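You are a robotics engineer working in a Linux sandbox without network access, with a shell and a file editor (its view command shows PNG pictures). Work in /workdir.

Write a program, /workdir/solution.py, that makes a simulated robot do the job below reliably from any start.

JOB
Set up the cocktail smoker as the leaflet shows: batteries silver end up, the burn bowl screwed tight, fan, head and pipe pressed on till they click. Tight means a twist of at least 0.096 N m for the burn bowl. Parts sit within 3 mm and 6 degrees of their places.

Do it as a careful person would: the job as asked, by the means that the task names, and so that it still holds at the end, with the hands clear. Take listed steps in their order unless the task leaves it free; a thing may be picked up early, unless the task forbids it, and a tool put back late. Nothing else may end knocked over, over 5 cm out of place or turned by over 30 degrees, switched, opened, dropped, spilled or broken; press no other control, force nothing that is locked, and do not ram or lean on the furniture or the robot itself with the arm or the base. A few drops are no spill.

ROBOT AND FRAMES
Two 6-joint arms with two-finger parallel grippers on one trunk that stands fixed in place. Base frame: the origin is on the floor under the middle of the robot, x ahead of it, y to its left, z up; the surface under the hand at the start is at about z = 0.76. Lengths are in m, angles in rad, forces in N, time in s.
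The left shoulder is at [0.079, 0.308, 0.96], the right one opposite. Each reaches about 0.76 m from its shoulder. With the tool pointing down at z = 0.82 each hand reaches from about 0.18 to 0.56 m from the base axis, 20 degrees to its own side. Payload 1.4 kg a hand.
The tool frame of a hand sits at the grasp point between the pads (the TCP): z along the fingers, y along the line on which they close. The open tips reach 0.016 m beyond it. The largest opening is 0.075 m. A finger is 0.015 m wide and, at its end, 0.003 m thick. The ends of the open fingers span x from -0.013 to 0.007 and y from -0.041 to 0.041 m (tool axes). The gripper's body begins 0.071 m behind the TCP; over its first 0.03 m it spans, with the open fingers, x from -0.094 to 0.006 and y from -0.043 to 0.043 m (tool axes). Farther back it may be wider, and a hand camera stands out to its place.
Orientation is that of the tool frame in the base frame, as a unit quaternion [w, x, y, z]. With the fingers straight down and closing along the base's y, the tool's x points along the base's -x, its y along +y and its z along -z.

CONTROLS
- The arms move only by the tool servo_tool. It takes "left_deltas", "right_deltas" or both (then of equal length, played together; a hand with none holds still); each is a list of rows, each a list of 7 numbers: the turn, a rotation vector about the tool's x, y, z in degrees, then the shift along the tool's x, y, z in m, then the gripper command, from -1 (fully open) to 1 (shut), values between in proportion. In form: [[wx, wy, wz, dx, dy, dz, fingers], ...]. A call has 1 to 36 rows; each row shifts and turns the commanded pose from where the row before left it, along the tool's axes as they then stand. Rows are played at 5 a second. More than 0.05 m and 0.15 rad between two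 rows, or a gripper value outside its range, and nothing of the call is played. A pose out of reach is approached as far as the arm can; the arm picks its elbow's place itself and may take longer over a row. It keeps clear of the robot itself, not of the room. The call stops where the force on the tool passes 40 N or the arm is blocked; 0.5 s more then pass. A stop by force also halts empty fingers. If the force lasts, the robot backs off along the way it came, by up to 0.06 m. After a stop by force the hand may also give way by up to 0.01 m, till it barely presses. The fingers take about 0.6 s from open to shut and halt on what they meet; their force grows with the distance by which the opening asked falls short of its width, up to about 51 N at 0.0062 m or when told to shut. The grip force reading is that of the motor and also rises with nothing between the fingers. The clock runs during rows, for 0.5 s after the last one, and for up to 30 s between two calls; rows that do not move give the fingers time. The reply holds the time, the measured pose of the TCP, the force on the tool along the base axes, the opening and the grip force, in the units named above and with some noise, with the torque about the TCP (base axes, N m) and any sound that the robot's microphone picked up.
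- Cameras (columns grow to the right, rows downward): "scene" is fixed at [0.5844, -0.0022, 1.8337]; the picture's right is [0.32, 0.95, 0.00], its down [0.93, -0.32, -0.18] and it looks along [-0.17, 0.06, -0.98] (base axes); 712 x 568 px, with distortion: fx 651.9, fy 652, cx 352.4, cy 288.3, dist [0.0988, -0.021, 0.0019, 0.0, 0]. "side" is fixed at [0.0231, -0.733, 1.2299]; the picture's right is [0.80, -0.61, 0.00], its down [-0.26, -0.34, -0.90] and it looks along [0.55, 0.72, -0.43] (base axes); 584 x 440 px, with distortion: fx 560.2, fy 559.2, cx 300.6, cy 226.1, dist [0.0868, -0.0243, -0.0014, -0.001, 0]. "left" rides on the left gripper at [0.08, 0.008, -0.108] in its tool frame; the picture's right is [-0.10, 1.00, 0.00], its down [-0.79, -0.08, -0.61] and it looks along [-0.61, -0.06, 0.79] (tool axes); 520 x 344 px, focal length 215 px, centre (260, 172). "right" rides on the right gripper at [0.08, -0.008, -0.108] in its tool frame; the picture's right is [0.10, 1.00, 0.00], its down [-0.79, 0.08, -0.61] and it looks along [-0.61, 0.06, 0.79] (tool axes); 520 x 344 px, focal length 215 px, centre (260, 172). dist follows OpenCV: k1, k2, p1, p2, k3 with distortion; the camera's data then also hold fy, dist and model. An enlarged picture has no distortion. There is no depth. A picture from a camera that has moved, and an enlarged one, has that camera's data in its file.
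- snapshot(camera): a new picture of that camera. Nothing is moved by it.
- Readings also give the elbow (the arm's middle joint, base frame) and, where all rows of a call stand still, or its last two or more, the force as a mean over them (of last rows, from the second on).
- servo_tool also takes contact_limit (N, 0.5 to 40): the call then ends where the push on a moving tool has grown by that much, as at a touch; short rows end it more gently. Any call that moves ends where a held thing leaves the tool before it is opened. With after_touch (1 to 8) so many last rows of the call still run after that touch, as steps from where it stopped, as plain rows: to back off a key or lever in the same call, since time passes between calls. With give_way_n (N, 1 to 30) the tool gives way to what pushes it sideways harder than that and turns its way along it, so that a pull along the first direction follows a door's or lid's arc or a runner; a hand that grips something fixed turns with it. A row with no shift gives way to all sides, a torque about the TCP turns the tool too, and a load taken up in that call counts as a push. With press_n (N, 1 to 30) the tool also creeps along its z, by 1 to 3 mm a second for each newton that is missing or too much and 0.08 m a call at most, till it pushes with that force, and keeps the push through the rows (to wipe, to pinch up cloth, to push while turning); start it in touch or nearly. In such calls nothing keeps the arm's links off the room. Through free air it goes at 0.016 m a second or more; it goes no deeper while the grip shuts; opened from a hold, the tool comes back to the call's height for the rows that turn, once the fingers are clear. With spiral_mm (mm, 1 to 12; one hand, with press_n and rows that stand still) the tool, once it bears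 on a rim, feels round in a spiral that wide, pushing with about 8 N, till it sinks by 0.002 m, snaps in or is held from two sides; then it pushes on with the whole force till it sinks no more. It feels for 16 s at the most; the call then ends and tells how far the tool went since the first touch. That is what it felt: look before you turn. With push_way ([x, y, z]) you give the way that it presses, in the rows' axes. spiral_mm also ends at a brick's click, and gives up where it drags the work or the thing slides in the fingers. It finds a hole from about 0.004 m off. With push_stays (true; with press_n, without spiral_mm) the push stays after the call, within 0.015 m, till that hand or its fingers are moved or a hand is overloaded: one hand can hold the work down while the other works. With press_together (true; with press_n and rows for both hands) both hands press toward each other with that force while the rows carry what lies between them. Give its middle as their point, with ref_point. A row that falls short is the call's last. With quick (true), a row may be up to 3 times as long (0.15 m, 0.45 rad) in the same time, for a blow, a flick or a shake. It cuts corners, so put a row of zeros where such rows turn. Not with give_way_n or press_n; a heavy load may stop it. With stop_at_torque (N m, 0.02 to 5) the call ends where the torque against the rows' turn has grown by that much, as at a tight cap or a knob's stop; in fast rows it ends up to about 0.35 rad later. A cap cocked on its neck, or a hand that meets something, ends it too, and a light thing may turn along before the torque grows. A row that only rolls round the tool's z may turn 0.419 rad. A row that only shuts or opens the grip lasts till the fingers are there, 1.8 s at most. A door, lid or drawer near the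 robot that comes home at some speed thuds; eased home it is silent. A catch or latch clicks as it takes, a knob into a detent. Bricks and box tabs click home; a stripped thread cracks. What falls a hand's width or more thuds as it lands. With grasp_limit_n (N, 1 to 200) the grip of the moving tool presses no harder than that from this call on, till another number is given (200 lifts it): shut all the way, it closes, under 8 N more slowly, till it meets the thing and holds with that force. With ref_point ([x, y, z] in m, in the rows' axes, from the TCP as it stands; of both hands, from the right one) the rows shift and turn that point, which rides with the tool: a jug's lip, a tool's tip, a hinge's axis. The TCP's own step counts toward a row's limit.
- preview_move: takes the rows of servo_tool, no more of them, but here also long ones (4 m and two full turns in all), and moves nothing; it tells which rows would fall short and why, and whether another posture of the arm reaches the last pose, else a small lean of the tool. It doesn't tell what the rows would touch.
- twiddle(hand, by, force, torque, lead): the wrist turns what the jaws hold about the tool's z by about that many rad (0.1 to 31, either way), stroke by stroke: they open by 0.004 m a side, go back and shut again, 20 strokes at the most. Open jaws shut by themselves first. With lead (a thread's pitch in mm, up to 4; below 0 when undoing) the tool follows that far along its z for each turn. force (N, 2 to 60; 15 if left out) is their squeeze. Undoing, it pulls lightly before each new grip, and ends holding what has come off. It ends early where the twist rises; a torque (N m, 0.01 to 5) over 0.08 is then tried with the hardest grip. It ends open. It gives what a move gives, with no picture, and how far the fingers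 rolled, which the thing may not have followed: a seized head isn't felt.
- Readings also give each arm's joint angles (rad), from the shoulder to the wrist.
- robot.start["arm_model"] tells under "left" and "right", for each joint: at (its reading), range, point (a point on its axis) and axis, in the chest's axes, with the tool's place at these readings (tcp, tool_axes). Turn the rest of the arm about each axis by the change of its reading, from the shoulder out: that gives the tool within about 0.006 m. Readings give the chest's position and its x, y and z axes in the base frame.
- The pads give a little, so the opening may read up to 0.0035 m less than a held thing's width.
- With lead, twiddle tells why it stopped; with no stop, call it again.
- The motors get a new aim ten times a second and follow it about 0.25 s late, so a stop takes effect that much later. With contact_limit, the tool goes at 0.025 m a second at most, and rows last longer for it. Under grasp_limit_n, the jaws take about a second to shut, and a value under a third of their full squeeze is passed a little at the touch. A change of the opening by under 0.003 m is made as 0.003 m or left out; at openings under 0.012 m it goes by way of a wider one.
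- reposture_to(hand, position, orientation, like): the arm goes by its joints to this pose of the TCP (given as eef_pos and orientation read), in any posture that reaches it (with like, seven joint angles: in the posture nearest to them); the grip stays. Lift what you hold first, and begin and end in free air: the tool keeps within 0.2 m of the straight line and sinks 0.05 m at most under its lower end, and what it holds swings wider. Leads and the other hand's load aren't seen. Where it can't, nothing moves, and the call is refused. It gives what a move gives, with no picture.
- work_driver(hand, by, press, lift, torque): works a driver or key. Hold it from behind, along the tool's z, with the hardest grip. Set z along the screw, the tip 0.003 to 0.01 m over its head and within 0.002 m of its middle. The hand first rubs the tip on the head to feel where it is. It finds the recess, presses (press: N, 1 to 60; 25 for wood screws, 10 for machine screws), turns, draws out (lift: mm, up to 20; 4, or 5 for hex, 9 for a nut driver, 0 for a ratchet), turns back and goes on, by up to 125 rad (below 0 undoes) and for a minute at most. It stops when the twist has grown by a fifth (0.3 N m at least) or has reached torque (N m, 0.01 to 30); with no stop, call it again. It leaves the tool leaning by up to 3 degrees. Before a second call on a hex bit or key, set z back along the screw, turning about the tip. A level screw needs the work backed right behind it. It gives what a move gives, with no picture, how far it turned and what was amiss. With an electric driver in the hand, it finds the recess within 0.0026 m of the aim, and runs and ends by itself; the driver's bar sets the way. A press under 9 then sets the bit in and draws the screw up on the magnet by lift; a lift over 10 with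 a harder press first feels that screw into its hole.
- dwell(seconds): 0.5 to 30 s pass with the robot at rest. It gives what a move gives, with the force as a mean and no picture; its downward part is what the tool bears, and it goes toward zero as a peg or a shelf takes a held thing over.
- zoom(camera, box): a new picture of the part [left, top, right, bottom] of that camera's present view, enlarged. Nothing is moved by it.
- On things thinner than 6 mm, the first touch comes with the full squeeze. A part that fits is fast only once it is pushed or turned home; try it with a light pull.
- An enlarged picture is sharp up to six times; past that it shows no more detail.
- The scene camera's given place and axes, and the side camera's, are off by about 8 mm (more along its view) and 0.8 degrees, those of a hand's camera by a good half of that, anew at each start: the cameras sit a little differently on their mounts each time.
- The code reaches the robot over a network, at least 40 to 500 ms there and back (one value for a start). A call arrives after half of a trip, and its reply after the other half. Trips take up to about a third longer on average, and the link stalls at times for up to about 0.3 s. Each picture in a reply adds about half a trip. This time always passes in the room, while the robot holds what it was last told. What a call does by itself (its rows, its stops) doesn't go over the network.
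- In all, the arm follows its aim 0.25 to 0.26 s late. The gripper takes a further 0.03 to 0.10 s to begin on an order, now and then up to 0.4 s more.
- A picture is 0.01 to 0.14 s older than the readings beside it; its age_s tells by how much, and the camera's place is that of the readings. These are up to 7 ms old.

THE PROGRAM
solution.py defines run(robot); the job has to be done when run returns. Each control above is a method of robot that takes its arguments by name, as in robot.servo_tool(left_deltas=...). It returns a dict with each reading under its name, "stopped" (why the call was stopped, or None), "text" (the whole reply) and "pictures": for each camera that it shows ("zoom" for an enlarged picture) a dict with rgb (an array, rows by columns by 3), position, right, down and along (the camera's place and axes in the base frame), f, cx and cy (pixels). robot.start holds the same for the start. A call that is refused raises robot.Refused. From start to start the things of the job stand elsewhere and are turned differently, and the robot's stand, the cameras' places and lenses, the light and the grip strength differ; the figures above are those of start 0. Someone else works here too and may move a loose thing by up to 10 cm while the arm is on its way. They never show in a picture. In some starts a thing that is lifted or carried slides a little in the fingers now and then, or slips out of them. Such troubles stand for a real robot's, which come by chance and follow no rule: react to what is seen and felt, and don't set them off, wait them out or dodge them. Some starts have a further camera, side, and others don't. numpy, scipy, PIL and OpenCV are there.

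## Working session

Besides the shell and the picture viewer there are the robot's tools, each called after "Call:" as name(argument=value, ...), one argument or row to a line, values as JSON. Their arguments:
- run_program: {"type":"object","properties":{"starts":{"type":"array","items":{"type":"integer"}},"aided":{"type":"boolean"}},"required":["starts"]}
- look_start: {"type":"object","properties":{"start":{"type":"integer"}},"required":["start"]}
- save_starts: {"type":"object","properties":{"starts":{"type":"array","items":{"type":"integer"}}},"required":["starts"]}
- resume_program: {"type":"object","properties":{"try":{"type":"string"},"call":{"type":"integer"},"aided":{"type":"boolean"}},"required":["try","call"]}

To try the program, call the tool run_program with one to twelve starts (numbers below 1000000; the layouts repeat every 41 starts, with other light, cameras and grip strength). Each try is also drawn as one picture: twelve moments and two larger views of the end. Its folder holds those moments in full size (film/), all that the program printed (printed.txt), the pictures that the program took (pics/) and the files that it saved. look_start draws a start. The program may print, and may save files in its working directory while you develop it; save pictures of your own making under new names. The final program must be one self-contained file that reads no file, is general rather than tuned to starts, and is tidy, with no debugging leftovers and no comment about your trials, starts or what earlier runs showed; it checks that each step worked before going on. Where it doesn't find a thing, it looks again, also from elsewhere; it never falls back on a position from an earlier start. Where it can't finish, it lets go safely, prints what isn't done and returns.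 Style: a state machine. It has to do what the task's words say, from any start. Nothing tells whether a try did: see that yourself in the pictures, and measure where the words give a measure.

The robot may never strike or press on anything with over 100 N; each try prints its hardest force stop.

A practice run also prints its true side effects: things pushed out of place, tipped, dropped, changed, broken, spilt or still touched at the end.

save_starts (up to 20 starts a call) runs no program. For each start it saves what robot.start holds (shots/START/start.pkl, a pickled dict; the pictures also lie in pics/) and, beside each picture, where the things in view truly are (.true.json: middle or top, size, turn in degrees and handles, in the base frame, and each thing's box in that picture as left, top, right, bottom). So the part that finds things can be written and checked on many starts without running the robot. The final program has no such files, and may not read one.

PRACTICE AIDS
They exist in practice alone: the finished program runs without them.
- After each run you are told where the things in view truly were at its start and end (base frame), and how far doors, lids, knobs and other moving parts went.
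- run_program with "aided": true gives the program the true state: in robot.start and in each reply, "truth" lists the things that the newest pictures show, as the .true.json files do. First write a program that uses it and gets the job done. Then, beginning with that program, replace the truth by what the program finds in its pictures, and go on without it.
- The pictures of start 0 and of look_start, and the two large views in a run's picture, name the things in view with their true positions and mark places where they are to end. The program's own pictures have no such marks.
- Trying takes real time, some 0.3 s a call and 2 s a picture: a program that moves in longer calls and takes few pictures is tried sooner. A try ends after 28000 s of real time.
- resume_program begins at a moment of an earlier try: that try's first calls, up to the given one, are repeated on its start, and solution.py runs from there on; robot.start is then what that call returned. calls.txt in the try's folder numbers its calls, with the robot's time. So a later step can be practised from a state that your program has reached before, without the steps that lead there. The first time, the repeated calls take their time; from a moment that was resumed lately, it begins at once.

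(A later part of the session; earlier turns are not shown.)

```bash
cd /workdir && cat src/sight.py src/match.py
```

```text
# ---------------------------------------------------------------- seeing

Search = namedtuple("Search", "span step grain least")
SEARCHES = {"rack": Search(360, 8, 4, 0.55), "first battery": Search(1, 1, 1.2, 0.55),
            "second battery": Search(1, 1, 1.2, 0.55), "pellet": Search(1, 1, 1.2, 0.6), "stand": Search(360, 8, 4, 0.5),
            "pipe": Search(360, 5, 2, 0.55), "head": Search(360, 12, 3, 0.55), "fan": Search(36, 12, 1.5, 0.6),
            "bowl": Search(1, 1, 1.5, 0.55), "mould": Search(1, 1, 2, 0.6), "ice": Search(1, 1, 1.5, 0.55),
            "dome": Search(1, 1, 3, 0.53), "glass": Search(1, 1, 2, 0.42)}
TURNS = {"fan": (-9, 0, 9, 18), "head": (-8, -4, 0, 4, 8), "pipe": (-6, -3, 0, 3, 6), "stand": (-6, -3, 0, 3, 6)}
LOOKOUTS = ((0.33, 0.3, 1.05, 0.4), (0.33, 0.14, 1.02, 0.2), (0.44, 0.36, 1.0, 0.5), (0.27, 0.32, 1.0, 0.1))
BOARD_VIEWS = ((10, 0, 0.16, 0.17), (25, 30, 0.12, 0.15), (20, -40, 0.12, 0.16), (30, 0, 0.08, 0.14),
               (0, 0, 0.22, 0.14), (5, 25, 0.2, 0.2), (35, -20, 0.1, 0.19))


def upright(T):
    return T[2, 2] > 0.7


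def on_ground(T, height):
    return pose(rz(yaw_of(T)), [*T[:2, 3], height])


class Sight:
    """Takes pictures, finds the things in them, and calibrates the arms."""

    def __init__(self, link, room):
        self.link, self.room = link, room
        self.scene, self.landmark = Eye(link, "scene"), SHAPES["board"]
        self.sightings, self.fingers, self.boards = [], {}, {}

    def overview(self, eye, count):
        """A camera's whole view, put together from count by count enlarged parts."""
        boxes = [np.r_[np.maximum(eye.frame * at / count - 4, 0), np.minimum(eye.frame * (at + 1) / count + 4, eye.frame)]
                 for at in corners(range(count), range(count))]
        return View(mosaic([eye.picture(box) for box in boxes]), eye.camera)

    def look(self, eye, points=None, margin=0.0):
        """A view from a camera, enlarged on the points if there are any."""
        box = None
        if points is not None:
            c = apply(inv(eye.camera), points)
            depth = np.maximum(c[:, 2:], 0.03)
            pixels, pad = eye.centre + eye.f * c[:, :2] / depth, eye.f * margin / depth.min()
            low, high = np.clip([pixels.min(0) - pad, pixels.max(0) + pad], 0, eye.frame)
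            half = eye.frame / 2 * np.clip(((high - low) / eye.frame).max(), 1 / 6, 1)
            middle = np.clip((low + high) / 2, half, eye.frame - half)
            box = np.r_[middle - half, middle + half]
        view = View(eye.picture(box), eye.camera)
        view.blockers = list(self.room.bodies().values())
        return view

    def prospect(self, arm, T, *hands):
        """The view, without a picture, that a hand would have at the tool pose T, past these other hands."""
        view = View({"rgb": np.zeros((*arm.frame[::-1], 0)), "f": arm.f, "cx": arm.centre[0], "cy": arm.centre[1]},
                    T @ arm.mount)
        view.blockers = [*self.room.standing().values(), *hands]
        return view

    def overviews(self, first):
        """Views of the table, one after another: from the scene camera, then from the hands, first one first."""
        arms = sorted(self.room.arms.values(), key=lambda arm: arm is not first)
        for arm in arms:
            self.room.park(arm)
        yield self.overview(self.scene, 3)
        for lookout, arm in product(LOOKOUTS, arms):
            if not arm.load:
                arm.opening = OPEN
                self.room.hover(arm, *lookout)
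                yield self.overview(arm, 3)

    def spot(self, view, shape, search, shunned):
        """Best fit of a shape that stands on the table or on a plate, clear of the other things and the shunned places."""
        reach = np.clip((view.eye[2] - TABLE) * (0.09 if search.span > 1 else 0.055), 0.03, 0.1)
        spots = corners(np.arange(0.26 + reach, 0.82, 2 * reach), np.arange(-0.55 + reach, 0.58, 2 * reach), [TABLE])
        spots = spots[view.inside(view.project(spots), -0.1 * view.size.max())]
        poses = [pose(rz(a), p) for a in np.radians(np.arange(0, search.span, search.step)) for p in spots]
        view.blockers = others = list(self.room.bodies().values())

        def grounded(T):
            T = moved(T, (view.eye - T[:3, 3]) * (self.room.ground(T[:3, 3]) - TABLE) / (view.eye[2] - TABLE))
            free = (all(np.linalg.norm(T[:2, 3] - place[:2]) > max(0.7 * shape.box[1, 0], 0.02) for place in shunned)
                    and self.room.clearance(apply(T, shape.points), others) > -0.015
                    and self.room.clearance(apply(T, [shape.middle]), others) > 0)
            return T if free and view.share(shape, T) > 0.4 else None

        found = sweep(view, shape, poses, 1.45 * reach, search.grain * MM, best=8, grounded=grounded)
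        fits = [refine([view], shape, T, spread((0.3, 0.3, 6), (6, 6, 2)), 0.006, rounds=4) for T in found]
        return best_fit([fit._replace(support=fit.support - 0.3 * (1 - view.share(shape, fit.pose)) ** 2) for fit in fits])

    def register(self, view):
        """Puts a view's camera right by the board, and places the board if it is missing. Tells whether it is seen."""
        places, search = self.room.places, Search(360, 6, 5, 0.55)
        known = places.pop("board", None)
        B = self.spot(view, self.landmark, search, []).pose
        starts = [moved(B, (view.eye - B[:3, 3]) * part) for part in np.linspace(-0.045, 0.045, 7)]
        fit = best_fit([refine([view], self.landmark, T, spread(1, 15), 0.004, rounds=4) for T in starts])
        if fit.support > search.least:
            known = on_ground(fit.pose, TABLE) if known is None else known
            view.camera = known @ inv(fit.pose) @ view.camera
        if known is not None:
            places["board"] = known
        return fit.support > search.least

    def survey(self, view, layouts, shunned, margin):
        """Places the things of whichever layout fits a view from above best, if by more than the margin so far.

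        Gives the margin by which their best fit has passed.
        """
        name, places = next(iter(layouts[0])), self.room.places
        found = {member: places.pop(member) for member in layouts[0] if member in places}
        view = view.matte() if name == "pipe" else view
        for layout in layouts:
            search = SEARCHES[name]
            if abs(layout[name][2, 2]) < 0.7 and search.span < 360:
                search = search._replace(span=360, step=12)
            fit = self.spot(view, Shape.joined([(SHAPES[member], at) for member, at in layout.items()]), search, shunned)
            if fit.support - search.least > margin:
                T = on_ground(fit.pose, self.room.ground(fit.pose[:3, 3]))
                found, margin = {member: T @ at for member, at in layout.items()}, fit.support - search.least
        places.update(found)
        return margin

    def vantage(self, arm, target, tilt, swing, back, up):
        """Tool pose that lies back from and above the target, or None if the arm can't be there."""
        heading = bearing(arm.hand, target) + np.radians(swing) * np.array([0.6, 1])
        T = pose(tool_axes(heading[1], np.radians(tilt)), target + up * UP - back * rz(heading[0])[:, 0])
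        free = arm.slack(ik(arm.hand, T)) > 0.12 and self.room.gauge(arm, OPEN)(T) > 0.035
        return T if free else None

    def post(self, arm, worker, tools, staying):
        """The tool pose from which a hand best sees the board and the load of the working hand at its tool poses.

        Poses near the present one are worth so much more as staying says. None if there is no room anywhere.
        """
        shape, hand = SHAPES[worker.load], hand_shape(round(OPEN))
        target = apply(np.mean(tools, 0) @ worker.hold, shape.middle)
        across = unit(target - (tools[-1] @ worker.mount)[:3, 3])

        def worth(T):
            views = [self.prospect(arm, T, (hand, T), (hand_shape(round(worker.width)), tool)) for tool in tools]
            seen = sum(view.share(shape, tool @ worker.hold) for view, tool in zip(views, tools))
            ray = target - views[0].eye
            return (seen + views[-1].share(self.landmark, self.room.places["board"])
                    + np.linalg.norm(np.cross(across, unit(ray))) - 2 * np.linalg.norm(ray)
                    + staying * (gap(arm.tool, T)[0] < 0.001 + 0.05 * (staying < 0)))

        specs = product((25, 45), -SIDE[arm.hand] * np.array([-15, 0, 15, 30, 45]), (0.19, 0.24, 0.29), (0.07, 0.13))
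        posts = [T for T in (arm.tool, *(self.vantage(arm, target, *spec) for spec in specs)) if T is not None
                 and self.room.clearance(apply(T, hand_skin(round(OPEN))), [(hand, tool) for tool in tools]) > 0.025]
        return max(posts, key=worth, default=None)

    def fit_board(self, arm, reach):
        """Fit of the board, within reach of its known place, as this hand's camera sees it."""
        shape, B = self.landmark, self.room.places["board"]
        views = [self.look(arm)]
        rolls = np.radians(np.arange(-9, 10, 3)) if reach > 0.02 else [0.0]
        axis = unit(B[:3, 3] - views[0].eye)
        found = sweep(views[0], shape, [turned(B, rot(axis * a), B[:3, 3]) for a in rolls], reach, 2 * MM)
        B = best_fit([refine(views, shape, T, spread(4, 10), 0.008, rounds=4) for T in found] or
                     [Fit(B, None, 0, 0, 0)]).pose
        for xs, height in (((45, 120), 85), ((-115, -10), 25)):
            views.append(self.look(arm, apply(B, corners(xs, (-35, 35), (15, height)) * MM), 0.005))
        return refine(views, shape, B, spread(4, 10), 0.004)

    def locate(self, views, name, guesses, reach, slack, rests=False):
        """Fit of a thing that is within reach of one of the guessed poses, the first by preference.

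        It may lean off that pose by about slack degrees. If it rests on something, it is about as high as guessed.
        A single view is searched at several depths.
        """
        shape, cov, fits = SHAPES[name], spread((slack, slack, 5), 4), []
        for T in guesses:
            middle, poses = apply(T, shape.middle), [T @ pose(rz(a)) for a in np.radians(TURNS.get(name, [0]))]
            if rests and not upright(T):
                poses += [turned(T, rz(a), middle) for a in (-0.12, -0.06, 0.06, 0.12)]
            rays = [way * unit(views[0].eye - middle) for way in (1, -1) if len(views) == 1]
            poses += [moved(S, 0.8 * reach * ray * [1, 1, not rests]) for S, ray in product(poses, rays)]
            starts = [S for view in views
                      for S in sweep(view, shape, poses, reach, 0.8 * MM, 2 + len(rays), copy if rests else None)]
            fit = best_fit([refine(views, shape, S, cov, 0.002, rounds=4) for S in (T, *starts)])
            starts = [moved(fit.pose, 0.005 * ray) for ray in rays]
            fits.append(best_fit([fit] + [refine(views, shape, S, cov, 0.002, rounds=4) for S in starts]))
        most = max(fit.count for fit in fits) or 1
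        return max(fits, key=lambda fit: fit.support * np.cbrt(fit.count / most) + 0.04 * (fit is fits[0]))

    def board_for(self, arm):
        """Where this hand's camera has the board, or None if it sees too little of it."""
        known = self.boards.get(arm)
        if known is None or max(gap(known[0], arm.camera)) > 0.0005:
            fits = (self.fit_board(arm, reach) for reach in (0.012, 0.11))
            sound = (fit.pose for fit in fits if fit.support > 0.5 and np.sqrt(np.diag(fit.cov)[3:]).max() < MM)
            self.boards[arm] = arm.camera, next(sound, None)
        return self.boards[arm][1]

    def views_of(self, name, T, reach):
        """Close views of a thing near the pose T on the board, each camera put right by what it sees of the board."""
        views = []
        for arm in self.room.arms.values():
            if self.board_for(arm) is not None:
                change = self.room.places["board"] @ inv(self.board_for(arm))
                views.append(self.look(arm, apply(inv(change) @ T, SHAPES[name].points), reach))
                views[-1].camera = change @ arm.camera
        return views

    def fit_fingers(self, arm, views):
        """Finds the camera's mount from views of the fingers, taken at the present opening."""
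        shape, prior = finger_shape(arm.width), inv(arm.given_mount)
        for view in views:
            view.camera, view.blockers = np.eye(4), []
        cov = np.linalg.inv(adjoint(prior)) @ spread(0.6, 4) @ np.linalg.inv(adjoint(prior)).T
        starts = [moved(prior, np.array(by) * MM) for by in product((-5, 0, 5), repeat=3)]
        fit = best_fit([refine(views, shape, T, cov, 0.003, prior, 4) for T in starts])
        if fit.support > 0.45:
            self.fingers[arm.hand] = fit.pose, fit.cov + spread(0.1, 0.2)
        else:
            self.fingers[arm.hand] = prior, cov
        return fit

    def calibrate(self, arm):
        """Views the board from several sides to find the arm's joint offsets. Tells whether enough views fitted."""
        finger_views, count = [], 0
        arm.opening = 44.0
        for spec in BOARD_VIEWS:
            T = self.vantage(arm, apply(self.room.places["board"], [-0.03 * SIDE[arm.hand], 0, 0.03]), *spec)
            if count == 5 or T is None:
                continue
            self.room.travel(arm, T, 0.04)
            fit = self.fit_board(arm, 0.07 if count == 0 else 0.035 if count == 1 else 0.015)
            finger_views.append(self.look(arm, apply(arm.tool, corners((-25, 7), (-32, 32), (-25, 16)) * MM)))
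            if fit.support > 0.6:
                count += 1
                self.sightings.append((arm, arm.joints - arm.offsets, inv(fit.pose) @ arm.camera))
                self.solve()
        self.fit_fingers(arm, finger_views)
        self.solve()
        return count >= 3

    def calibrate_scene(self):
        view = self.look(self.scene, apply(self.room.places["board"], self.landmark.points), 0.06)
        self.register(view)
        self.scene.mount = view.camera

    def solve(self):
        """Joint offsets, camera mounts and board pose that explain all sightings of the board."""
        arms = list(self.room.arms.values())
        board = self.room.places["board"]
        priors = [self.fingers.get(arm.hand, (inv(arm.given_mount), spread(0.6, 4))) for arm in arms]
        weights = [np.linalg.cholesky(np.linalg.inv(cov)).T for _, cov in priors]

        def unpack(x):
            mounts = [inv(tool @ twist(m)) for (tool, _), m in zip(priors, x[15:].reshape(2, 6))]
            return board @ pose(rz(x[0]), [x[1], x[2], 0]), x[3:15].reshape(2, 6), mounts

        def misses(x):
            B, offsets, mounts = unpack(x)
            out = [x[:3] / [0.015, 0.015, 0.015], x[3:15] / 0.08, weights[0] @ x[15:21], weights[1] @ x[21:]]
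            for arm, q, camera in self.sightings:
                k = arms.index(arm)
                miss = untwist(inv(fk(arm.hand, q + offsets[k]) @ mounts[k]) @ B @ camera)
                out += [np.degrees(miss[:3]) / 0.2, miss[3:] / (0.7 * MM)]
            return np.concatenate(out)

        B, offsets, mounts = unpack(least_squares(misses, np.zeros(27), loss="soft_l1", f_scale=2, x_scale=0.01).x)
        for arm, offset, mount in zip(arms, offsets, mounts):
            arm.offsets, arm.mount = offset, mount
        change = B @ inv(board)
        self.room.places.update({name: change @ T for name, T in self.room.places.items()})


# ---------------------------------------------------------------- fitting edge models to pictures

Trace = namedtuple("Trace", "pixels normals slopes tints scale")
Fit = namedtuple("Fit", "pose cov support count misfit")


def camera_pose(picture):
    u, _, vt = np.linalg.svd(np.c_[picture["right"], picture["down"], picture["along"]])
    return pose(u @ vt, picture["position"])


class View:
    """A picture without distortion, the pose of its camera, and the shapes known to block it."""

    def __init__(self, picture, camera):
        self.rgb = picture["rgb"].astype(np.float32)
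        self.f, self.centre = picture["f"], np.array([picture["cx"], picture["cy"]]) - 0.5
        self.size = np.array(self.rgb.shape[1::-1])
        self.camera, self.blockers, self.maps = camera, [], {}

    @property
    def eye(self):
        return self.camera[:3, 3]

    def matte(self):
        """The same view with all brightness evened out, in which a glossy thing shows by its colour."""
        view, level = copy(self), np.log(self.rgb + 25)
        view.rgb, view.maps = 110 * np.exp(2 * (level - level.mean(2, keepdims=True))) - 25, {}
        return view

    def project(self, points):
        c = apply(inv(self.camera), points)
        return self.centre + self.f * c[..., :2] / np.maximum(c[..., 2:], 1e-3)

    def ray(self, pixel):
        return unit(self.camera[:3, :3] @ [*(pixel - self.centre) / self.f, 1])

    def inside(self, pixels, border=2):
        return ((pixels >= border) & (pixels <= self.size - 1 - border)).all(-1)

    def colours(self, pixels):
        flat = np.asarray(pixels, np.float32).reshape(len(pixels), -1, 2)
        got = cv2.remap(self.rgb, flat, None, cv2.INTER_LINEAR, borderMode=cv2.BORDER_REPLICATE)
        return got.reshape(*np.shape(pixels)[:-1], 3)

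    def trace(self, shape, T, border=2, blocked=True):
        """Pixels and picture normals of the shape's visible edges, and how a twist of T shifts them."""
        points, normals, shows, tints = shape.outline(apply(inv(T), self.eye))
        C = inv(self.camera) @ T
        c = apply(C, points)
        pixels = self.centre + self.f * c[:, :2] / np.maximum(c[:, 2:], 1e-3)
        shows &= (c[:, 2] > 0.02) & self.inside(pixels, border)
        for blocker, B in self.blockers if blocked else ():
            if blocker not in shape.members:
                shows[shows] = ~blocker.hides(apply(inv(B), self.eye), apply(inv(B) @ T, points[shows]), 0.3 * MM)
        points, normals, scale = points[shows], normals[shows], self.f / c[shows, 2]
        across = (normals @ C[:3, :3].T)[:, :2]
        slopes = np.c_[np.cross(points, normals), normals] * (scale / np.linalg.norm(across, axis=1))[:, None]
        return Trace(pixels[shows], unit(across), slopes, tints[shows], scale)

    def share(self, shape, T):
        """How much of the shape's outline is in the picture and not blocked."""
        return len(self.trace(shape, T).pixels) / (1 + len(self.trace(shape, T, -1000, blocked=False).pixels))

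    def edges_near(self, trace, reach):
        """For each traced point, the offsets along its normal of the four best colour steps, and their weights."""
        steps = np.arange(-reach - 3, reach + 4)
        along = np.c_[-trace.normals[:, 1], trace.normals[:, 0]]
        line = trace.pixels[:, None] + steps[:, None] * trace.normals[:, None]
        colour = np.mean([self.colours(line + k * along[:, None]) for k in (-2, -1, 0, 1, 2)], 0)
        slope = ndimage.gaussian_filter1d(colour, 1.0, 1, order=1)
        contrast = slope / (ndimage.gaussian_filter1d(colour, 2.0, 1) + 25)
        size, weight = np.linalg.norm(slope, axis=2), np.linalg.norm(contrast, axis=2)
        weight = weight ** 2 / (weight ** 2 + 0.04 ** 2) * (0.5 + 0.5 * weight / (weight + 0.15))
        weight *= np.where(dots(contrast, trace.tints[:, None]) > 0, 0.15, 1.0)
        a, b, c = size[:, 2:-4], size[:, 3:-3], size[:, 4:-2]
        weight = np.where((b > a) & (b >= c) & self.inside(line[:, 3:-3]), weight[:, 3:-3], 0)
        offset = steps[3:-3] + np.clip(0.5 * (a - c) / np.minimum(a - 2 * b + c, -1e-6), -0.5, 0.5)
        best = np.argsort(-weight, 1)[:, :4]
        return np.take_along_axis(offset, best, 1), np.take_along_axis(weight, best, 1)

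    def responses(self, tint, shrink):
        """How well each place of the shrunk picture suits an edge of this tint, for each of 16 directions."""
        if (tint, shrink) not in self.maps:
            small = cv2.resize(self.rgb, None, fx=1 / shrink, fy=1 / shrink, interpolation=cv2.INTER_AREA)
            small = np.log(cv2.GaussianBlur(small, (0, 0), 0.7) + 25)
            gx, gy = (cv2.Sobel(small, cv2.CV_32F, *d) / 8 for d in ((1, 0), (0, 1)))
            if any(tint):
                gx, gy = (-(g @ np.float32(unit(tint)))[..., None] for g in (gx, gy))
            total = (gx ** 2 + gy ** 2).sum(2)
            strength, maps = np.sqrt(total) / (np.sqrt(total) + 0.04), []
            for a in np.arange(16) * np.pi / 8:
                g = np.float32(np.cos(a)) * gx + np.float32(np.sin(a)) * gy
                power = ((np.maximum(g, 0) if any(tint) else g) ** 2).sum(2)
                fit = cv2.dilate((power / (total + 1e-9)) ** 3 * strength, np.ones((3, 3), np.uint8))
                maps.append(np.uint8(255 * cv2.GaussianBlur(fit, (0, 0), 1.0)))
            self.maps[tint, shrink] = np.array(maps)
        return self.maps[tint, shrink]


def sweep(view, shape, poses, reach, grain, best=4, grounded=None):
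    """The best few distinct poses among those given, each slid by up to reach across the picture in steps of grain.

    They swing round the camera; or, given a function that sets a pose on its ground or refuses it, they slide level.
    """
    found, level = [], grounded is not None
    if not poses:
        return found
    scale = view.f / max(np.median([apply(inv(view.camera), T[:3, 3])[2] for T in poses]), 0.05)
    shrink = max(int(round(grain * scale)), 1)
    n = int(reach * scale / shrink) + 1
    for T in poses:
        trace = view.trace(shape, T, -n * shrink, blocked=len(poses) < 30)
        if len(trace.pixels) < 12:
            continue
        cells = np.round((trace.pixels + 0.5) / shrink - 0.5).astype(int)
        bins = np.round(np.arctan2(trace.normals[:, 1], trace.normals[:, 0]) * 8 / np.pi).astype(int) % 16
        score = np.zeros((2 * n + 1, 2 * n + 1), np.int32)
        for (u, v), b, tint in zip(cells.tolist(), bins, trace.tints.tolist()):
            top, left = max(n - v, 0), max(n - u, 0)
            part = view.responses(tuple(tint), shrink)[b, v - n + top:max(v + n + 1, 0), u - n + left:max(u + n + 1, 0)]
            score[top:top + part.shape[0], left:left + part.shape[1]] += part
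        middle = apply(T, shape.middle)
        pixel = view.project(middle) if level else trace.pixels.mean(0)
        for _ in range(2):
            v, u = np.unravel_index(score.argmax(), score.shape)
            ray = view.ray(pixel + shrink * np.array([u - n, v - n]))
            if not level:
                found.append((score[v, u] / len(bins), turned(T, rot(np.cross(view.ray(pixel), ray)), view.eye)))
            elif ray[2] < -0.05:
                found.append((score[v, u] / len(bins), moved(T, view.eye + ray * (middle - view.eye)[2] / ray[2] - middle)))
            score[max(v - 4, 0):v + 5, max(u - 4, 0):u + 5] = 0
    tried, kept = [], []
    for _, T in sorted(found, key=lambda x: -x[0]):
        if len(kept) < best and all(gap(T, K)[0] > 3 * grain or gap(T, K)[1] > 0.2 for K in tried):
            S = grounded(T) if level else T
            if S is not None:
                tried.append(T)
                kept.append(S)
    return kept


def refine(views, shape, T, cov, reach, prior=None, rounds=3):
    """Pulls the pose T onto the edges in the views, within reach, under a prior pose of covariance cov."""
    prior, stiffness = T if prior is None else prior, np.linalg.inv(cov)
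    for k in range(rounds):
        found = []
        for view in views:
            trace = view.trace(shape, T)
            if len(trace.pixels):
                span = max(reach * np.median(trace.scale) / 2 ** k, 3.0)
                offset, weight = view.edges_near(trace, int(min(span * 1.3, 45)) + 1)
                found.append((trace.slopes, offset, weight, np.full((len(offset), 1), span / 2)))
        if sum(len(f[0]) for f in found) < 12:
            return Fit(T, cov, 0.0, 0, 0.0)
        slopes, offsets, weights, widths = map(np.concatenate, zip(*found))
        drift, x = untwist(inv(prior) @ T), np.zeros(6)
        for step in range(12):
            width = np.maximum(widths * 0.85 ** step, 0.8)
            likely = weights * np.exp(-0.5 * ((offsets - (slopes @ x)[:, None]) / width) ** 2)
            share = likely / (likely.sum(1, keepdims=True) + 0.08) / (2 * width) ** 2
            info = slopes.T @ (slopes * share.sum(1, keepdims=True))
            x = np.linalg.solve(info + stiffness, slopes.T @ (share * offsets).sum(1) - stiffness @ drift)
        T = T @ twist(x)
    support = (np.minimum(weights * 2, 1) * np.exp(-0.5 * ((offsets - (slopes @ x)[:, None]) / 1.2) ** 2)).max(1)
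    drift = untwist(inv(prior) @ T)
    return Fit(T, np.linalg.inv(info + stiffness), support.mean(), len(support), np.sqrt(drift @ stiffness @ drift))


def best_fit(fits):
    return max(fits, key=lambda fit: fit.support, default=Fit(np.eye(4), np.eye(6), 0.0, 0, 0.0))


def mosaic(tiles):
    """One picture from enlarged parts of the same camera's view."""
    f = np.mean([tile["f"] for tile in tiles])
    spans = np.array([[(np.array(corner) - [t["cx"], t["cy"]]) * f / t["f"] for corner in ((0, 0), t["rgb"].shape[1::-1])]
                      for t in tiles])
    centre = -spans[:, 0].min(0)
    size = tuple(int(v) for v in spans[:, 1].max(0) + centre)
    rgb = np.zeros((size[1], size[0], 3), np.uint8)
    for tile, span in zip(tiles, spans):
        k = f / tile["f"]
        warp = np.c_[k * np.eye(2), span[0] + centre + (k - 1) / 2]
        cv2.warpAffine(tile["rgb"], warp, size, rgb, cv2.INTER_LINEAR, cv2.BORDER_TRANSPARENT)
    return {"rgb": rgb, "f": f, "cx": centre[0], "cy": centre[1]}
```

```bash
cd /workdir && cat src/things.py src/plan.py
```

```text
# ---------------------------------------------------------------- the things; origins lie in the middle of the foot

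UNIT_X, UNIT_TOP, RING_X, DECK, MOTOR_X, MOTOR_TOP = 82, 73.7, -62, 18.6, 94, 80.5
CELL_X, CELL_Y, SOCKET_X, STUD_X, LID = 62.6, 10.2, -24.5, 18, 29.3
RACK_TOP, LEG_X, BAR_Z, SHORT_LEG, BEND, TUBE = 14, 60.2, 75.5, 29.6, 18.2, 4.8


def board_shape():
    s = Shape()
    s.plate(135, 72, 18, DECK, 3, (30, 16, 4))
    s.rim(oblong(38.1, 27.2, 2.5, (18, 13, 0)), (UNIT_X, 0, DECK), (0, 90), "both", GREY)
    s.uprights(UNIT_X, 38.1, 27.2, np.linspace(DECK + 3, UNIT_TOP - 3, 16), GREY, 2)
    s.prism(corners((-37.6, 37.6), (-26.8, 26.8), [0]), (UNIT_X, 0), 0, UNIT_TOP - 0.4)
    for r, out, count in ((51.1, 0, 60), (25.5, 180, 40)):
        s.rim(circle(r, count), (RING_X, 0, DECK), (out, 90), "both", GREY)
        s.rim(circle(r, count), (RING_X, 0, 25.1), (out, 90), "outline", GREY, 3.5)
    return s


def works_shape():
    """What shows of the motor unit's top until the head is on."""
    s = Shape()
    s.rim(oblong(38.1, 27.2, 2.5, (18, 13, 0)), (UNIT_X, 0, UNIT_TOP), (0, 90), "outline", GREY, 2)
    s.rim(oblong(31.8, 20.2, 1, (18, 13, 0)), (UNIT_X, 0, 79.5), (20, 90), "outline", GREY)
    for xs, ys in (((-33, 33), (19.5, 22)), ((-33, 33), (-22, -19.5)), ((30.5, 33), (-22, 22)), ((-33, -30.5), (-22, 22))):
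        s.prism(corners(xs, ys, [0]), (UNIT_X, 0), 70, 78.8)
    s.rim(circle(9.1, 28), (MOTOR_X, 0, MOTOR_TOP), (0, 90), "any")
    s.lathe(MOTOR_X, 2.47, np.linspace(82, 89, 5))
    s.prism(circle(2.5, 8)[0], (MOTOR_X, 0), 70, 90.5)
    for y in (CELL_Y, -CELL_Y):
        s.rim(circle(9.6, 20), (CELL_X, y, 76.4), (0, 90), "any", (1, 1, 1))
    return s


def rack_shape():
    s = Shape()
    s.plate(79.3, 25.6, 8, RACK_TOP, 1.7, (24, 8, 2))
    s.socket(-52, 11.8, RACK_TOP, 27.6)
    s.socket(0, 11.8, RACK_TOP, 27.6)
    return s


def stand_shape():
    """The pipe's holder, in the pipe's axes."""
    s = Shape()
    s.plate(86, 28, 8, RACK_TOP, 1.7, (24, 8, 2))
    s.socket(60.3, 9.8, RACK_TOP, 34)
    s.socket(-60.3, 9.8, RACK_TOP, 62)
    return s


def battery_shape():
    s = Shape()
    s.lathe(0, 7.1, np.linspace(2, 32, 18), BLUE)
    s.lathe(0, 7.1, np.linspace(34.5, 47, 8))
    s.rim(circle(7.1, 24), (0, 0, 33.4), (-5, 5), "both", WARM)
    s.rim(circle(7.1, 24), (0, 0, 48.2), (0, 90), "any", fillet=0.1)
    s.rim(circle(7.1, 24), (0, 0, 0), (0, -90), "outline", BLUE, 0.3)
    s.rim(circle(2.4, 10), (0, 0, 50.1), (0, 90), "outline", fillet=0.3)
    s.prism(circle(7.1, 16)[0], (0, 0), 0, 48.2)
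    return s


def pellet_shape():
    s = Shape()
    s.lathe(0, 7.55, np.linspace(2, 28, 16))
    s.rim(circle(7.55, 28), (0, 0, 29.7), (0, 90), "outline", fillet=1.3)
    s.rim(circle(7.55, 28), (0, 0, 0), (0, -90), "outline", fillet=1.3)
    s.prism(circle(7.2, 16)[0], (0, 0), 0.5, 29.5)
    return s


def fan_shape():
    s = Shape()
    s.rim(circle(16, 44), (0, 0, 0), (0, -90), "outline", WARM, 0.3)
    s.rim(circle(16, 44), (0, 0, 2), (0, 90), "outline", WARM, 0.3)
    s.rim(circle(5, 22), (0, 0, 13.8), (0, 90), "outline", LIGHT, 0.5)
    s.prism(circle(16, 20)[0], (0, 0), 0, 2)
    s.prism(circle(4.7, 10)[0], (0, 0), 0, 13.5)
    turns = np.array([rz(k * np.pi / 5) for k in range(10)])

    def all_round(points):
        return np.vstack([np.broadcast_to(points, (4, 3)) @ R.T for R in turns])

    for side in (1, -1):
        top, end = corners(np.linspace(7.5, 15, 4), [0.69 * side], [12.8]), corners([16.1], [0.69 * side], (3.5, 6, 9, 11.5))
        s.crease(all_round(top), all_round([0, side, 0]), UP, "any", LIGHT)
        s.crease(all_round(end), all_round([1, 0, 0]), all_round([0, side, 0]), "outline")
    for R in turns:
        s.prism(corners((0, 16.1), (-0.69, 0.69), [0]) @ R.T, (0, 0), 0, 12.8)
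    return s


def head_shape():
    s = Shape()
    s.rim(oblong(38, 27, 1, (20, 14, 0)), (0, 0, 0), (0, -90), "outline", GREY)
    s.uprights(0, 38, 27, np.linspace(2, 23, 8), GREY)
    s.rim(oblong(36.9, 26.1, 3, (20, 14, 0)), (0, 0, LID), (0, 90), "outline", GREY, 3.3)
    s.solid(np.vstack([corners((-38, 38), (-27, 27), (0, 24)), corners((-34, 34), (-23, 23), [LID - 0.3])]))
    s.boss(SOCKET_X, 9, LID, 44.8, WARM)
    s.lathe(STUD_X, 4.8, np.linspace(LID + 1, 35.5, 4), GOLD)
    s.rim(circle(4.05, 16), (STUD_X, 0, 38.1), (30, 90), "outline", GOLD)
    s.rim(circle(4.8, 16), (STUD_X, 0, LID), (0, 90), "both", GOLD)
    s.prism(circle(4.2, 12)[0], (STUD_X, 0), LID, 38.1)
    return s


def bowl_shape():
    s = Shape()
    s.lathe(0, 13.45, np.linspace(13, 25, 12), GOLD)
    s.lathe(0, np.linspace(10.1, 11.2, 6), np.linspace(1, 10.5, 6), GOLD)
    s.rim(circle(13.45, 36), (0, 0, 26.1), (0, 90), "outline", GOLD)
    s.rim(circle(13.45, 18), (0, 0, 26.1), (0, 90), "both")
    s.rim(circle(13.45, 36), (0, 0, 11.8), (0, -90), "outline")
    s.rim(circle(10.05, 28), (0, 0, 0), (0, -90), "outline", GOLD)
    s.rim(circle(11.1, 32), (0, 0, 26.1), (135, 90), "any")
    s.prism(circle(13.45, 18)[0], (0, 0), 11.8, 26.1)
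    s.prism(circle(10, 14)[0], (0, 0), 0, 11.8)
    return s


def pipe_shape():
    s = Shape()
    a = np.linspace(0, np.pi / 2, 7)
    bend = [LEG_X, 0, BAR_Z] + BEND * np.c_[np.cos(a) - 1, 0 * a, np.sin(a) - 1]
    s.tube(np.vstack([[LEG_X, 0, 0], bend, bend[::-1] * [-1, 1, 1], [-LEG_X, 0, SHORT_LEG]]), TUBE, 80, WARM)
    for x, z in ((LEG_X, 0), (-LEG_X, SHORT_LEG)):
        s.rim(circle(TUBE, 20), (x, 0, z), (0, -90), "outline", WARM, 1.0)
    return s


def glass_shape():
    s = Shape()
    s.rim(circle(29.1, 48), (0, 0, 64), (0, 90), "any", SHADE)
    s.rim(circle(27, 48), (0, 0, 64), (180, 90), "any", SHADE)
    s.lathe(0, np.linspace(25.6, 28.9, 16), np.linspace(3, 61, 16), slope=-0.058)
    s.rim(circle(25.4, 30), (0, 0, 0), (-4, -90), "outline")
    s.solid(np.vstack([circle(25.4, 16)[0], circle(29.1, 16)[0] + 64 * UP]), clear=True)
    return s


def ice_shape():
    s = Shape()
    s.ball(20 * UP, 20, 48)
    return s


def mould_shape():
    s = Shape()
    s.rim(circle(22, 40), (0, 0, 9.8), (0, 90), "outline", BLUE)
    s.rim(circle(22, 40), (0, 0, 9.8), (0, 90), "both")
    s.rim(circle(22, 40), (0, 0, 0), (0, -90), "outline", BLUE)
    s.lathe(0, 22, np.linspace(1, 9, 4), BLUE)
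    s.prism(circle(22, 20)[0], (0, 0), 0, 9.8)
    return s


def dome_shape():
    s = Shape()
    a = np.linspace(0.08, 1.25, 12)
    r, z = 54.8 * np.cos(a), 65.5 + 47 * np.sin(a)
    s.lathe(0, 54.8, np.linspace(3, 65, 14))
    s.lathe(0, r, z, slope=np.arctan2(54.8 * np.sin(a), 47 * np.cos(a)))
    s.rim(circle(54.8, 40), (0, 0, 0), (0, -90), "outline")
    s.boss(0, 12, 110, 130, WARM)
    s.rim(circle(7.2, 20), (0, 0, 130), (135, 90), "any")
    s.solid(np.vstack([circle(55, 16)[0]] + [circle(u, 16)[0] + v * UP for u, v in zip(r[::3], z[::3])]), clear=True)
    return s


def leaflet_shape():
    """Only its bulk, in the board's axes: it stands behind the board like a tent."""
    s = Shape()
    s.solid(np.vstack([corners((-222, 224), (92, 250), [0]), corners((-222, 224), (155, 190), [295])]))
    return s


def fixtures_shape():
    """Bulk of the robot's base plate and of what stands to the right of the table, in the base frame."""
    s = Shape()
    for block in (((-200, 190), (-480, 480), (0, 855)), ((-500, 350), (-900, -470), (0, 930)),
                  ((350, 1200), (-900, -540), (0, 930)), ((580, 1200), (-900, -480), (0, 1060))):
        s.solid(corners(*block), clear=True)
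    return s


def finger_shape(width):
    """The outlines of both fingers as the hand's own camera sees them, in tool axes."""
    s = Shape()
    outer = np.array([[6, 1.61, 14.8], [6.45, 6.22, -12.75], [6.9, 8.6, -19.6], [7.45, 17.9, -42.6]])
    inner = np.array([[-8.1, 0, 14.8], [-17.5, 0, 4.7], [-29, 0, -12.6], [-59.2, 2.8, -42.6]])
    for side in (1, -1):
        for line, out in ((outer, side), (inner, -side)):
            line = (line + [0, width / 2, 0]) * [1, side, 1]
            for a, b in zip(line, line[1:]):
                s.wire(np.linspace(a, b, 10)[1:-1], b - a, [0, out, 0])
        s.wire(corners([4.5], side * (width / 2 + np.array([0.4, 0.8, 1.2])), [15.8]), [0, 1, 0], [0.5, 0, 1])
    return s


def hand_blocks(width):
    """Corners of the blocks that make up a gripper opened to width: fingers, body, motor, camera and its stalk."""
    sections = [corners((back, 6.5), (0, thick), [z]) for z, back, thick in
                ((16, -6, 2), (5, -17, 3.5), (-13, -29, 6.3), (-43, -59, 18), (-66, -90, 30))]
    blocks = [(np.stack([a, b], 1).reshape(8, 3) + [0, width / 2, 0]) * [1, side, 1]
              for side in (1, -1) for a, b in zip(sections, sections[1:])]
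    return blocks + [corners((-94, 8), (-48, 48), (-66, -104)), corners((-90, -8), (-38, 38), (-104, -205)),
                     corners((76, 106), (-24, 24), (-102, -136)), corners((-10, 80), (-12, 12), (-112, -132))]


@lru_cache(None)
def hand_shape(width):
    s = Shape()
    for block in hand_blocks(width):
        s.solid(block)
    return s


def lying(radius, length, taper=0.0):
    return shift(0, 0, radius) @ pose(ry(np.pi / 2 - taper)) @ shift(0, 0, -length / 2)


def capsized(height):
    return shift(0, 0, height) @ pose(ry(np.pi))


UPRIGHT = np.eye(4)
SHAPES = {"board": Shape.joined([(board_shape(), UPRIGHT), (works_shape(), UPRIGHT)]), "rack": rack_shape(),
          "stand": stand_shape(), "first battery": battery_shape(), "second battery": battery_shape(),
          "pellet": pellet_shape(), "fan": fan_shape(), "head": head_shape(), "bowl": bowl_shape(), "pipe": pipe_shape(),
          "glass": glass_shape(), "ice": ice_shape(), "mould": mould_shape(), "dome": dome_shape(),
          "leaflet": leaflet_shape(), "fixtures": fixtures_shape()}
HEADED_BOARD = Shape.joined([(SHAPES["board"], UPRIGHT), (SHAPES["head"], shift(UNIT_X, 0, UNIT_TOP))])
HOLDERS = {"rack": {"first battery": shift(-52, 0, RACK_TOP), "second battery": shift(0, 0, RACK_TOP),
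                    "pellet": shift(52, 0, RACK_TOP)},
           "stand": {"pipe": shift(0, 0, RACK_TOP + 1.3)}, "mould": {"ice": shift(0, 0, 3)}}
TUMBLED = {"first battery": [lying(7.1, 50)], "second battery": [lying(7.1, 50)], "pellet": [lying(7.55, 30)],
           "fan": [capsized(13.8), lying(16, 13)], "bowl": [capsized(26.1), lying(13.45, 26)],
           "glass": [lying(27.2, 64, 0.058)],
           "pipe": [shift(0, 40 * way, TUBE) @ pose(rx(way * np.pi / 2)) for way in (1, -1)]}


# ---------------------------------------------------------------- grips

@dataclass(frozen=True)
class Part:
    """How a part is held and where it goes; lengths in millimetres, forces in newtons."""
    base: str           # what it goes on
    seat: tuple         # where its foot is let go, in the axes of the base
    sink: float         # how far it goes down once it has met the base
    width: float        # between the pads
    tips: float         # height of the fingertips over its foot
    push: float = 0     # the most that it is pressed with while it is held
    slant: float = 0    # how much of that push goes along its x as well, so that it doesn't tip
    crown: tuple = ()   # where the fingertips can press on it
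    clicks: bool = False
    keyed: bool = False
    axis: float = 0     # where it is gripped along its x
    spare: float = 0    # how far from its foot it is picked up if it has tumbled
    squeeze: float = 35
    over: float = 22    # how high over the entry it is carried in
    fall: float = 0     # how far it sinks once it is let go
    play: float = 2.5   # how far aside it may end
    seek: float = 0.5   # how far aside it is tried if it keeps meeting the entry's edge


PARTS = {
    "first battery": Part("board", (CELL_X, CELL_Y, 43.7), 32.7, 14.2, 36, 28, crown=(0, 0, 50), spare=14),
    "second battery": Part("board", (CELL_X, -CELL_Y, 43.7), 32.7, 14.2, 36, 28, crown=(0, 0, 50), spare=14),
    "fan": Part("board", (MOTOR_X, 0, 82), 9.5, 32, 2, 28, crown=(0, 0, 13.8), clicks=True, spare=6, squeeze=45),
    "head": Part("board", (UNIT_X, 0, UNIT_TOP), 6, 18, 31.5, 24, crown=(-2, 0, LID), clicks=True, keyed=True,
                 axis=SOCKET_X, squeeze=60),
    "bowl": Part("head", (STUD_X, 0, LID), 8.8, 26.9, 12, spare=17),
    "pellet": Part("bowl", (0, 0, 12), 14, 15.1, 18, 4, crown=(0, 0, 29.7), spare=9, squeeze=20),
    "glass": Part("board", (RING_X, 0, DECK), 6.5, 57, 42, spare=42, squeeze=20),
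    "ice": Part("glass", (0, 0, 48.5), 0, 40, 11, squeeze=15, over=28, fall=38, play=8),
    "dome": Part("board", (RING_X, 0, DECK), 6.5, 24, 113.5, squeeze=45, over=75),
    "pipe": Part("head", (SOCKET_X - LEG_X, 0, LID + 0.5), 17.5, 9.9, 0, 32, 0.37, (41, 0, BAR_Z + TUBE), clicks=True,
                 keyed=True, squeeze=60, seek=1.4),
}
Plan = namedtuple("Plan", "cost arm pick put taker meeting grip", defaults=(np.inf, *[None] * 6))
HEADINGS = np.radians(np.arange(0, 360, 10))


def side_grip(point, R):
    """Tool pose with the axes R and a pad on each side of the upright through a point, the fingertips reaching down to it."""
    return pose(R, point - R[2] @ [8.5, 0, 8] * MM * UP - R @ PAD)


def bar_grip(along, lean, heading, tilt):
    """Tool pose, in the pipe's axes, across its bar: tilted along it and leaning about it.

    The pads have to keep off the bends, or their squeeze rolls the pipe into line with the fingers.
    """
    return pose(rx(lean) @ tool_axes(heading, tilt), np.array([along, 0, BAR_Z]) * MM) @ shift(8, 0, -5)


def fitting_grips(name):
    """Rows of grips, in the part's axes, that can put it in place, and what each row costs.

    The grips of one row differ only by a turn of a round part about its axis.
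    """
    part = PARTS[name]
    if name == "pipe":
        specs = corners((-27, 0, 27), np.radians(np.arange(-100, 101, 10)), (0, np.pi), np.radians(np.arange(-30, 46, 15)))
        along, lean, _, tilt = specs.T
        costs = 4 * np.abs(lean) + 10 * np.maximum(np.abs(lean) - 1.1, 0) + 6 * np.abs(tilt) + (27 - along) / 6
        return np.array([[bar_grip(*spec)] for spec in specs]), costs
    tilts, point = np.radians(np.arange(0, 66, 5)), np.array([part.axis, 0, part.tips]) * MM
    grips = np.array([[side_grip(point, tool_axes(heading, tilt)) for heading in HEADINGS] for tilt in tilts])
    return (grips.reshape(-1, 1, 4, 4), np.repeat(5 * tilts, len(HEADINGS))) if part.keyed else (grips, 5 * tilts)


def rescue_grips(name, P):
    """Grips, in the part's axes, that take it up from the tumbled pose P, and what each costs."""
    spots, specs = [((0, 0, PARTS[name].spare), P[:3, 2])], []
    if name == "pipe":
        spots = [((x, 0, BAR_Z), P[:3, 0]) for x in (-27, 0, 27)] + [((x, 0, 46), P[:3, 2]) for x in (LEG_X, -LEG_X)]
    for spot, axis in spots:
        point = apply(P, np.array(spot) * MM)
        point[2] = max(point[2] - 0.009, apply(P, SHAPES[name].points)[:, 2].min() + MM)
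        headings = HEADINGS if abs(axis[2]) > 0.7 else np.arctan2(axis[1], axis[0]) + np.array([0, np.pi])
        specs += product([point], headings, np.radians(np.arange(-20, 51, 5)))
    grips = np.array([side_grip(point, tool_axes(heading, tilt)) for point, heading, tilt in specs])
    return inv(P) @ grips, np.array([3 * abs(tilt) for _, _, tilt in specs])


def backed(T, by):
    """The tool pose drawn back upward, the pads staying in their planes."""
    return moved(T, by * unit(UP - T[2, 1] * T[:3, 1]))


def strain(arm, tools, lift=0.0, gauge=None):
    """How ill each of the tool poses suits the arm, given that it has to come down to them from lift above."""
    q = ik(arm.hand, tools)
    slack, above = arm.slack(q), arm.slack(ik(arm.hand, moved(tools, lift * UP)))
    cost = 12 * np.maximum(0.5 - slack, 0) + 12 * np.maximum(0.3 - above, 0)
    cost += 0.3 * q[..., 5] ** 2 + 2 * (q[..., 4] - np.pi / 2) ** 2
    cost[np.minimum(slack, above) < 0.08] = np.inf
    if gauge:
        room = np.array([min(gauge(backed(T, by)) for by in (0, 0.015)) for T in tools[cost < np.inf]])
        cramped = np.maximum(0.008 - room, 0) / 0.003 + (room < 0.001) * (15 - room / MM)
        cost[cost < np.inf] += np.where(room > -0.01, cramped, np.inf)
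    return cost


class Planner:
    """Chooses the arms and the grips that take a part from where it is to its goal."""

    def __init__(self, room, name, goal, failed):
        self.room, self.name, self.part, self.failed = room, name, PARTS[name], failed
        self.place, (self.grips, self.costs) = room.bodies()[name][1], fitting_grips(name)
        self.puts = {}
        for arm in room.arms.values():
            gauge = room.gauge(arm, self.part.width + 5, [*SIDE, name, *["glass"] * (name == "ice")])
            costs = strain(arm, goal @ self.grips, (self.part.sink + self.part.over) * MM, gauge)
            if name == "pipe":
                rolled = [turned(goal, rot(goal[:3, 0] * a), apply(goal, BAR_Z * MM * UP)) for a in (-0.12, 0.12)]
                costs = (costs + np.minimum(np.max([strain(arm, P @ self.grips, 0.02) for P in rolled], 0), 20)) / 2
                costs[self.grips[..., 0, 3] < 0.014] = np.inf
            self.puts[arm] = self.costs + costs.min(1), goal @ self.grips[range(len(costs)), costs.argmin(1)]

    def picking(self, arm, grips):
        """What it costs to pick the part up by each grip; those like one that has failed cost more."""
        tools = self.place @ grips
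        costs = strain(arm, tools, 0.05, self.room.gauge(arm, min(self.part.width + 14, OPEN), SIDE))
        for T in self.failed:
            costs += 3 * (np.abs((tools - T) * [1, 1, 1, 10]).max((-2, -1)) < 0.3)
        return costs

    def direct(self, arm):
        picks, (puts, tools) = self.picking(arm, self.grips), self.puts[arm]
        row = (picks.min(1) + puts).argmin()
        return Plan(picks[row].min() + puts[row], arm, self.place @ self.grips[row, picks[row].argmin()], tools[row])

    def lifts(self, arm):
        """The grips by which this arm might pick the part up without having to put it in place, and their costs."""
        grips, costs = (self.grips[:, 0], self.costs / 8) if upright(self.place) else rescue_grips(self.name, self.place)
        return grips, costs + self.picking(arm, grips)

    def shifted(self, arm):
        """The part is only picked up, to be put down where it can be gripped better."""
        grips, costs = self.lifts(arm)
        return Plan(costs.min() + 40, arm, self.place @ grips[costs.argmin()])

    def apart(self, *grips):
        """How far two hands are from each other while they hold the part by these grips; their bodies need twice the room."""
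        width = round(self.part.width + 14)
        points = hand_skin(width)
        return min(self.room.clearance(apply(one, some), [(hand_shape(width), other)]) / times
                   for one, other in permutations(grips) for some, times in ((points, 1), (points[points[:, 2] < -0.06], 2)))

    def relayed(self, giver, taker, puts, tools):
        """One hand picks the part up and passes it to the other, which turns it farther than one wrist can."""
        firsts, picks = ([inv(giver.hold)], np.zeros(1)) if giver.load else self.lifts(giver)
        chosen = [k for k in picks.argsort()[:60] if picks[k] < picks.min() + 15]
        rows = [(row, G) for row in puts.argsort() if puts[row] < puts.min() + 20 for G in self.grips[row, ::3]][:60]
        if not chosen or not rows:
            return Plan()
        turns = corners(*map(np.radians, (range(0, 360, 15), range(0, 121, 30), range(0, 360, 30))), (-0.06, 0, 0.06))
        middle = pose(p=-SHAPES[self.name].middle)
        meetings = np.array([pose(rz(a) @ ry(b) @ rz(c), [0.33, y, 0.96]) @ middle for a, b, c, y in turns])
        gives = np.array([picks[k] + strain(giver, meetings @ firsts[k]) + turns[:, 1] for k in chosen])
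        takes = np.array([puts[row] + np.maximum(*[strain(taker, meetings @ G @ shift(0, 0, z), 0.02) for z in (0, -60)])
                          for row, G in rows])
        totals = np.array([(give + takes).min(1) for give in gives])
        best = Plan()
        for a, b in zip(*np.unravel_index(totals.argsort(None), totals.shape)):
            if totals[a, b] >= best.cost:
                break
            first, (row, second) = firsts[chosen[a]], rows[b]
            room = self.apart(first, second)
            cost = totals[a, b] + max(0.02 - room, 0) / 0.003
            if room > 0.004 and cost < best.cost:
                best = Plan(cost, giver, self.place @ first, tools[row], taker, meetings[(gives[a] + takes[b]).argmin()], second)
        return best

    def swapped(self, giver, taker):
        """The free hand takes the part from the other: to put it in place, or else to hand it back in a better grip."""
        held, wanted = inv(giver.hold), self.grips[self.puts[giver][0].argmin(), 0]
        free = [self.apart(G, held) > 0.01 and self.apart(G, wanted) > 0.01 for G in self.grips[:, 0]]
        choices = self.puts[taker], (np.where(free, 15 + self.costs / 8, np.inf), [None] * len(free))
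        return min((self.relayed(giver, taker, *choice) for choice in choices), key=lambda plan: plan.cost)

    def best(self):
        arms = self.room.arms.values()
        plans = [self.direct(arm) for arm in arms] if upright(self.place) or self.name == "glass" else []
        if not upright(self.place) or self.name == "pipe":
            plans += [self.relayed(giver, taker, *self.puts[taker]) for giver, taker in permutations(arms)]
            plans += [self.shifted(arm) for arm in arms]
        return min(plans, key=lambda plan: plan.cost)
```

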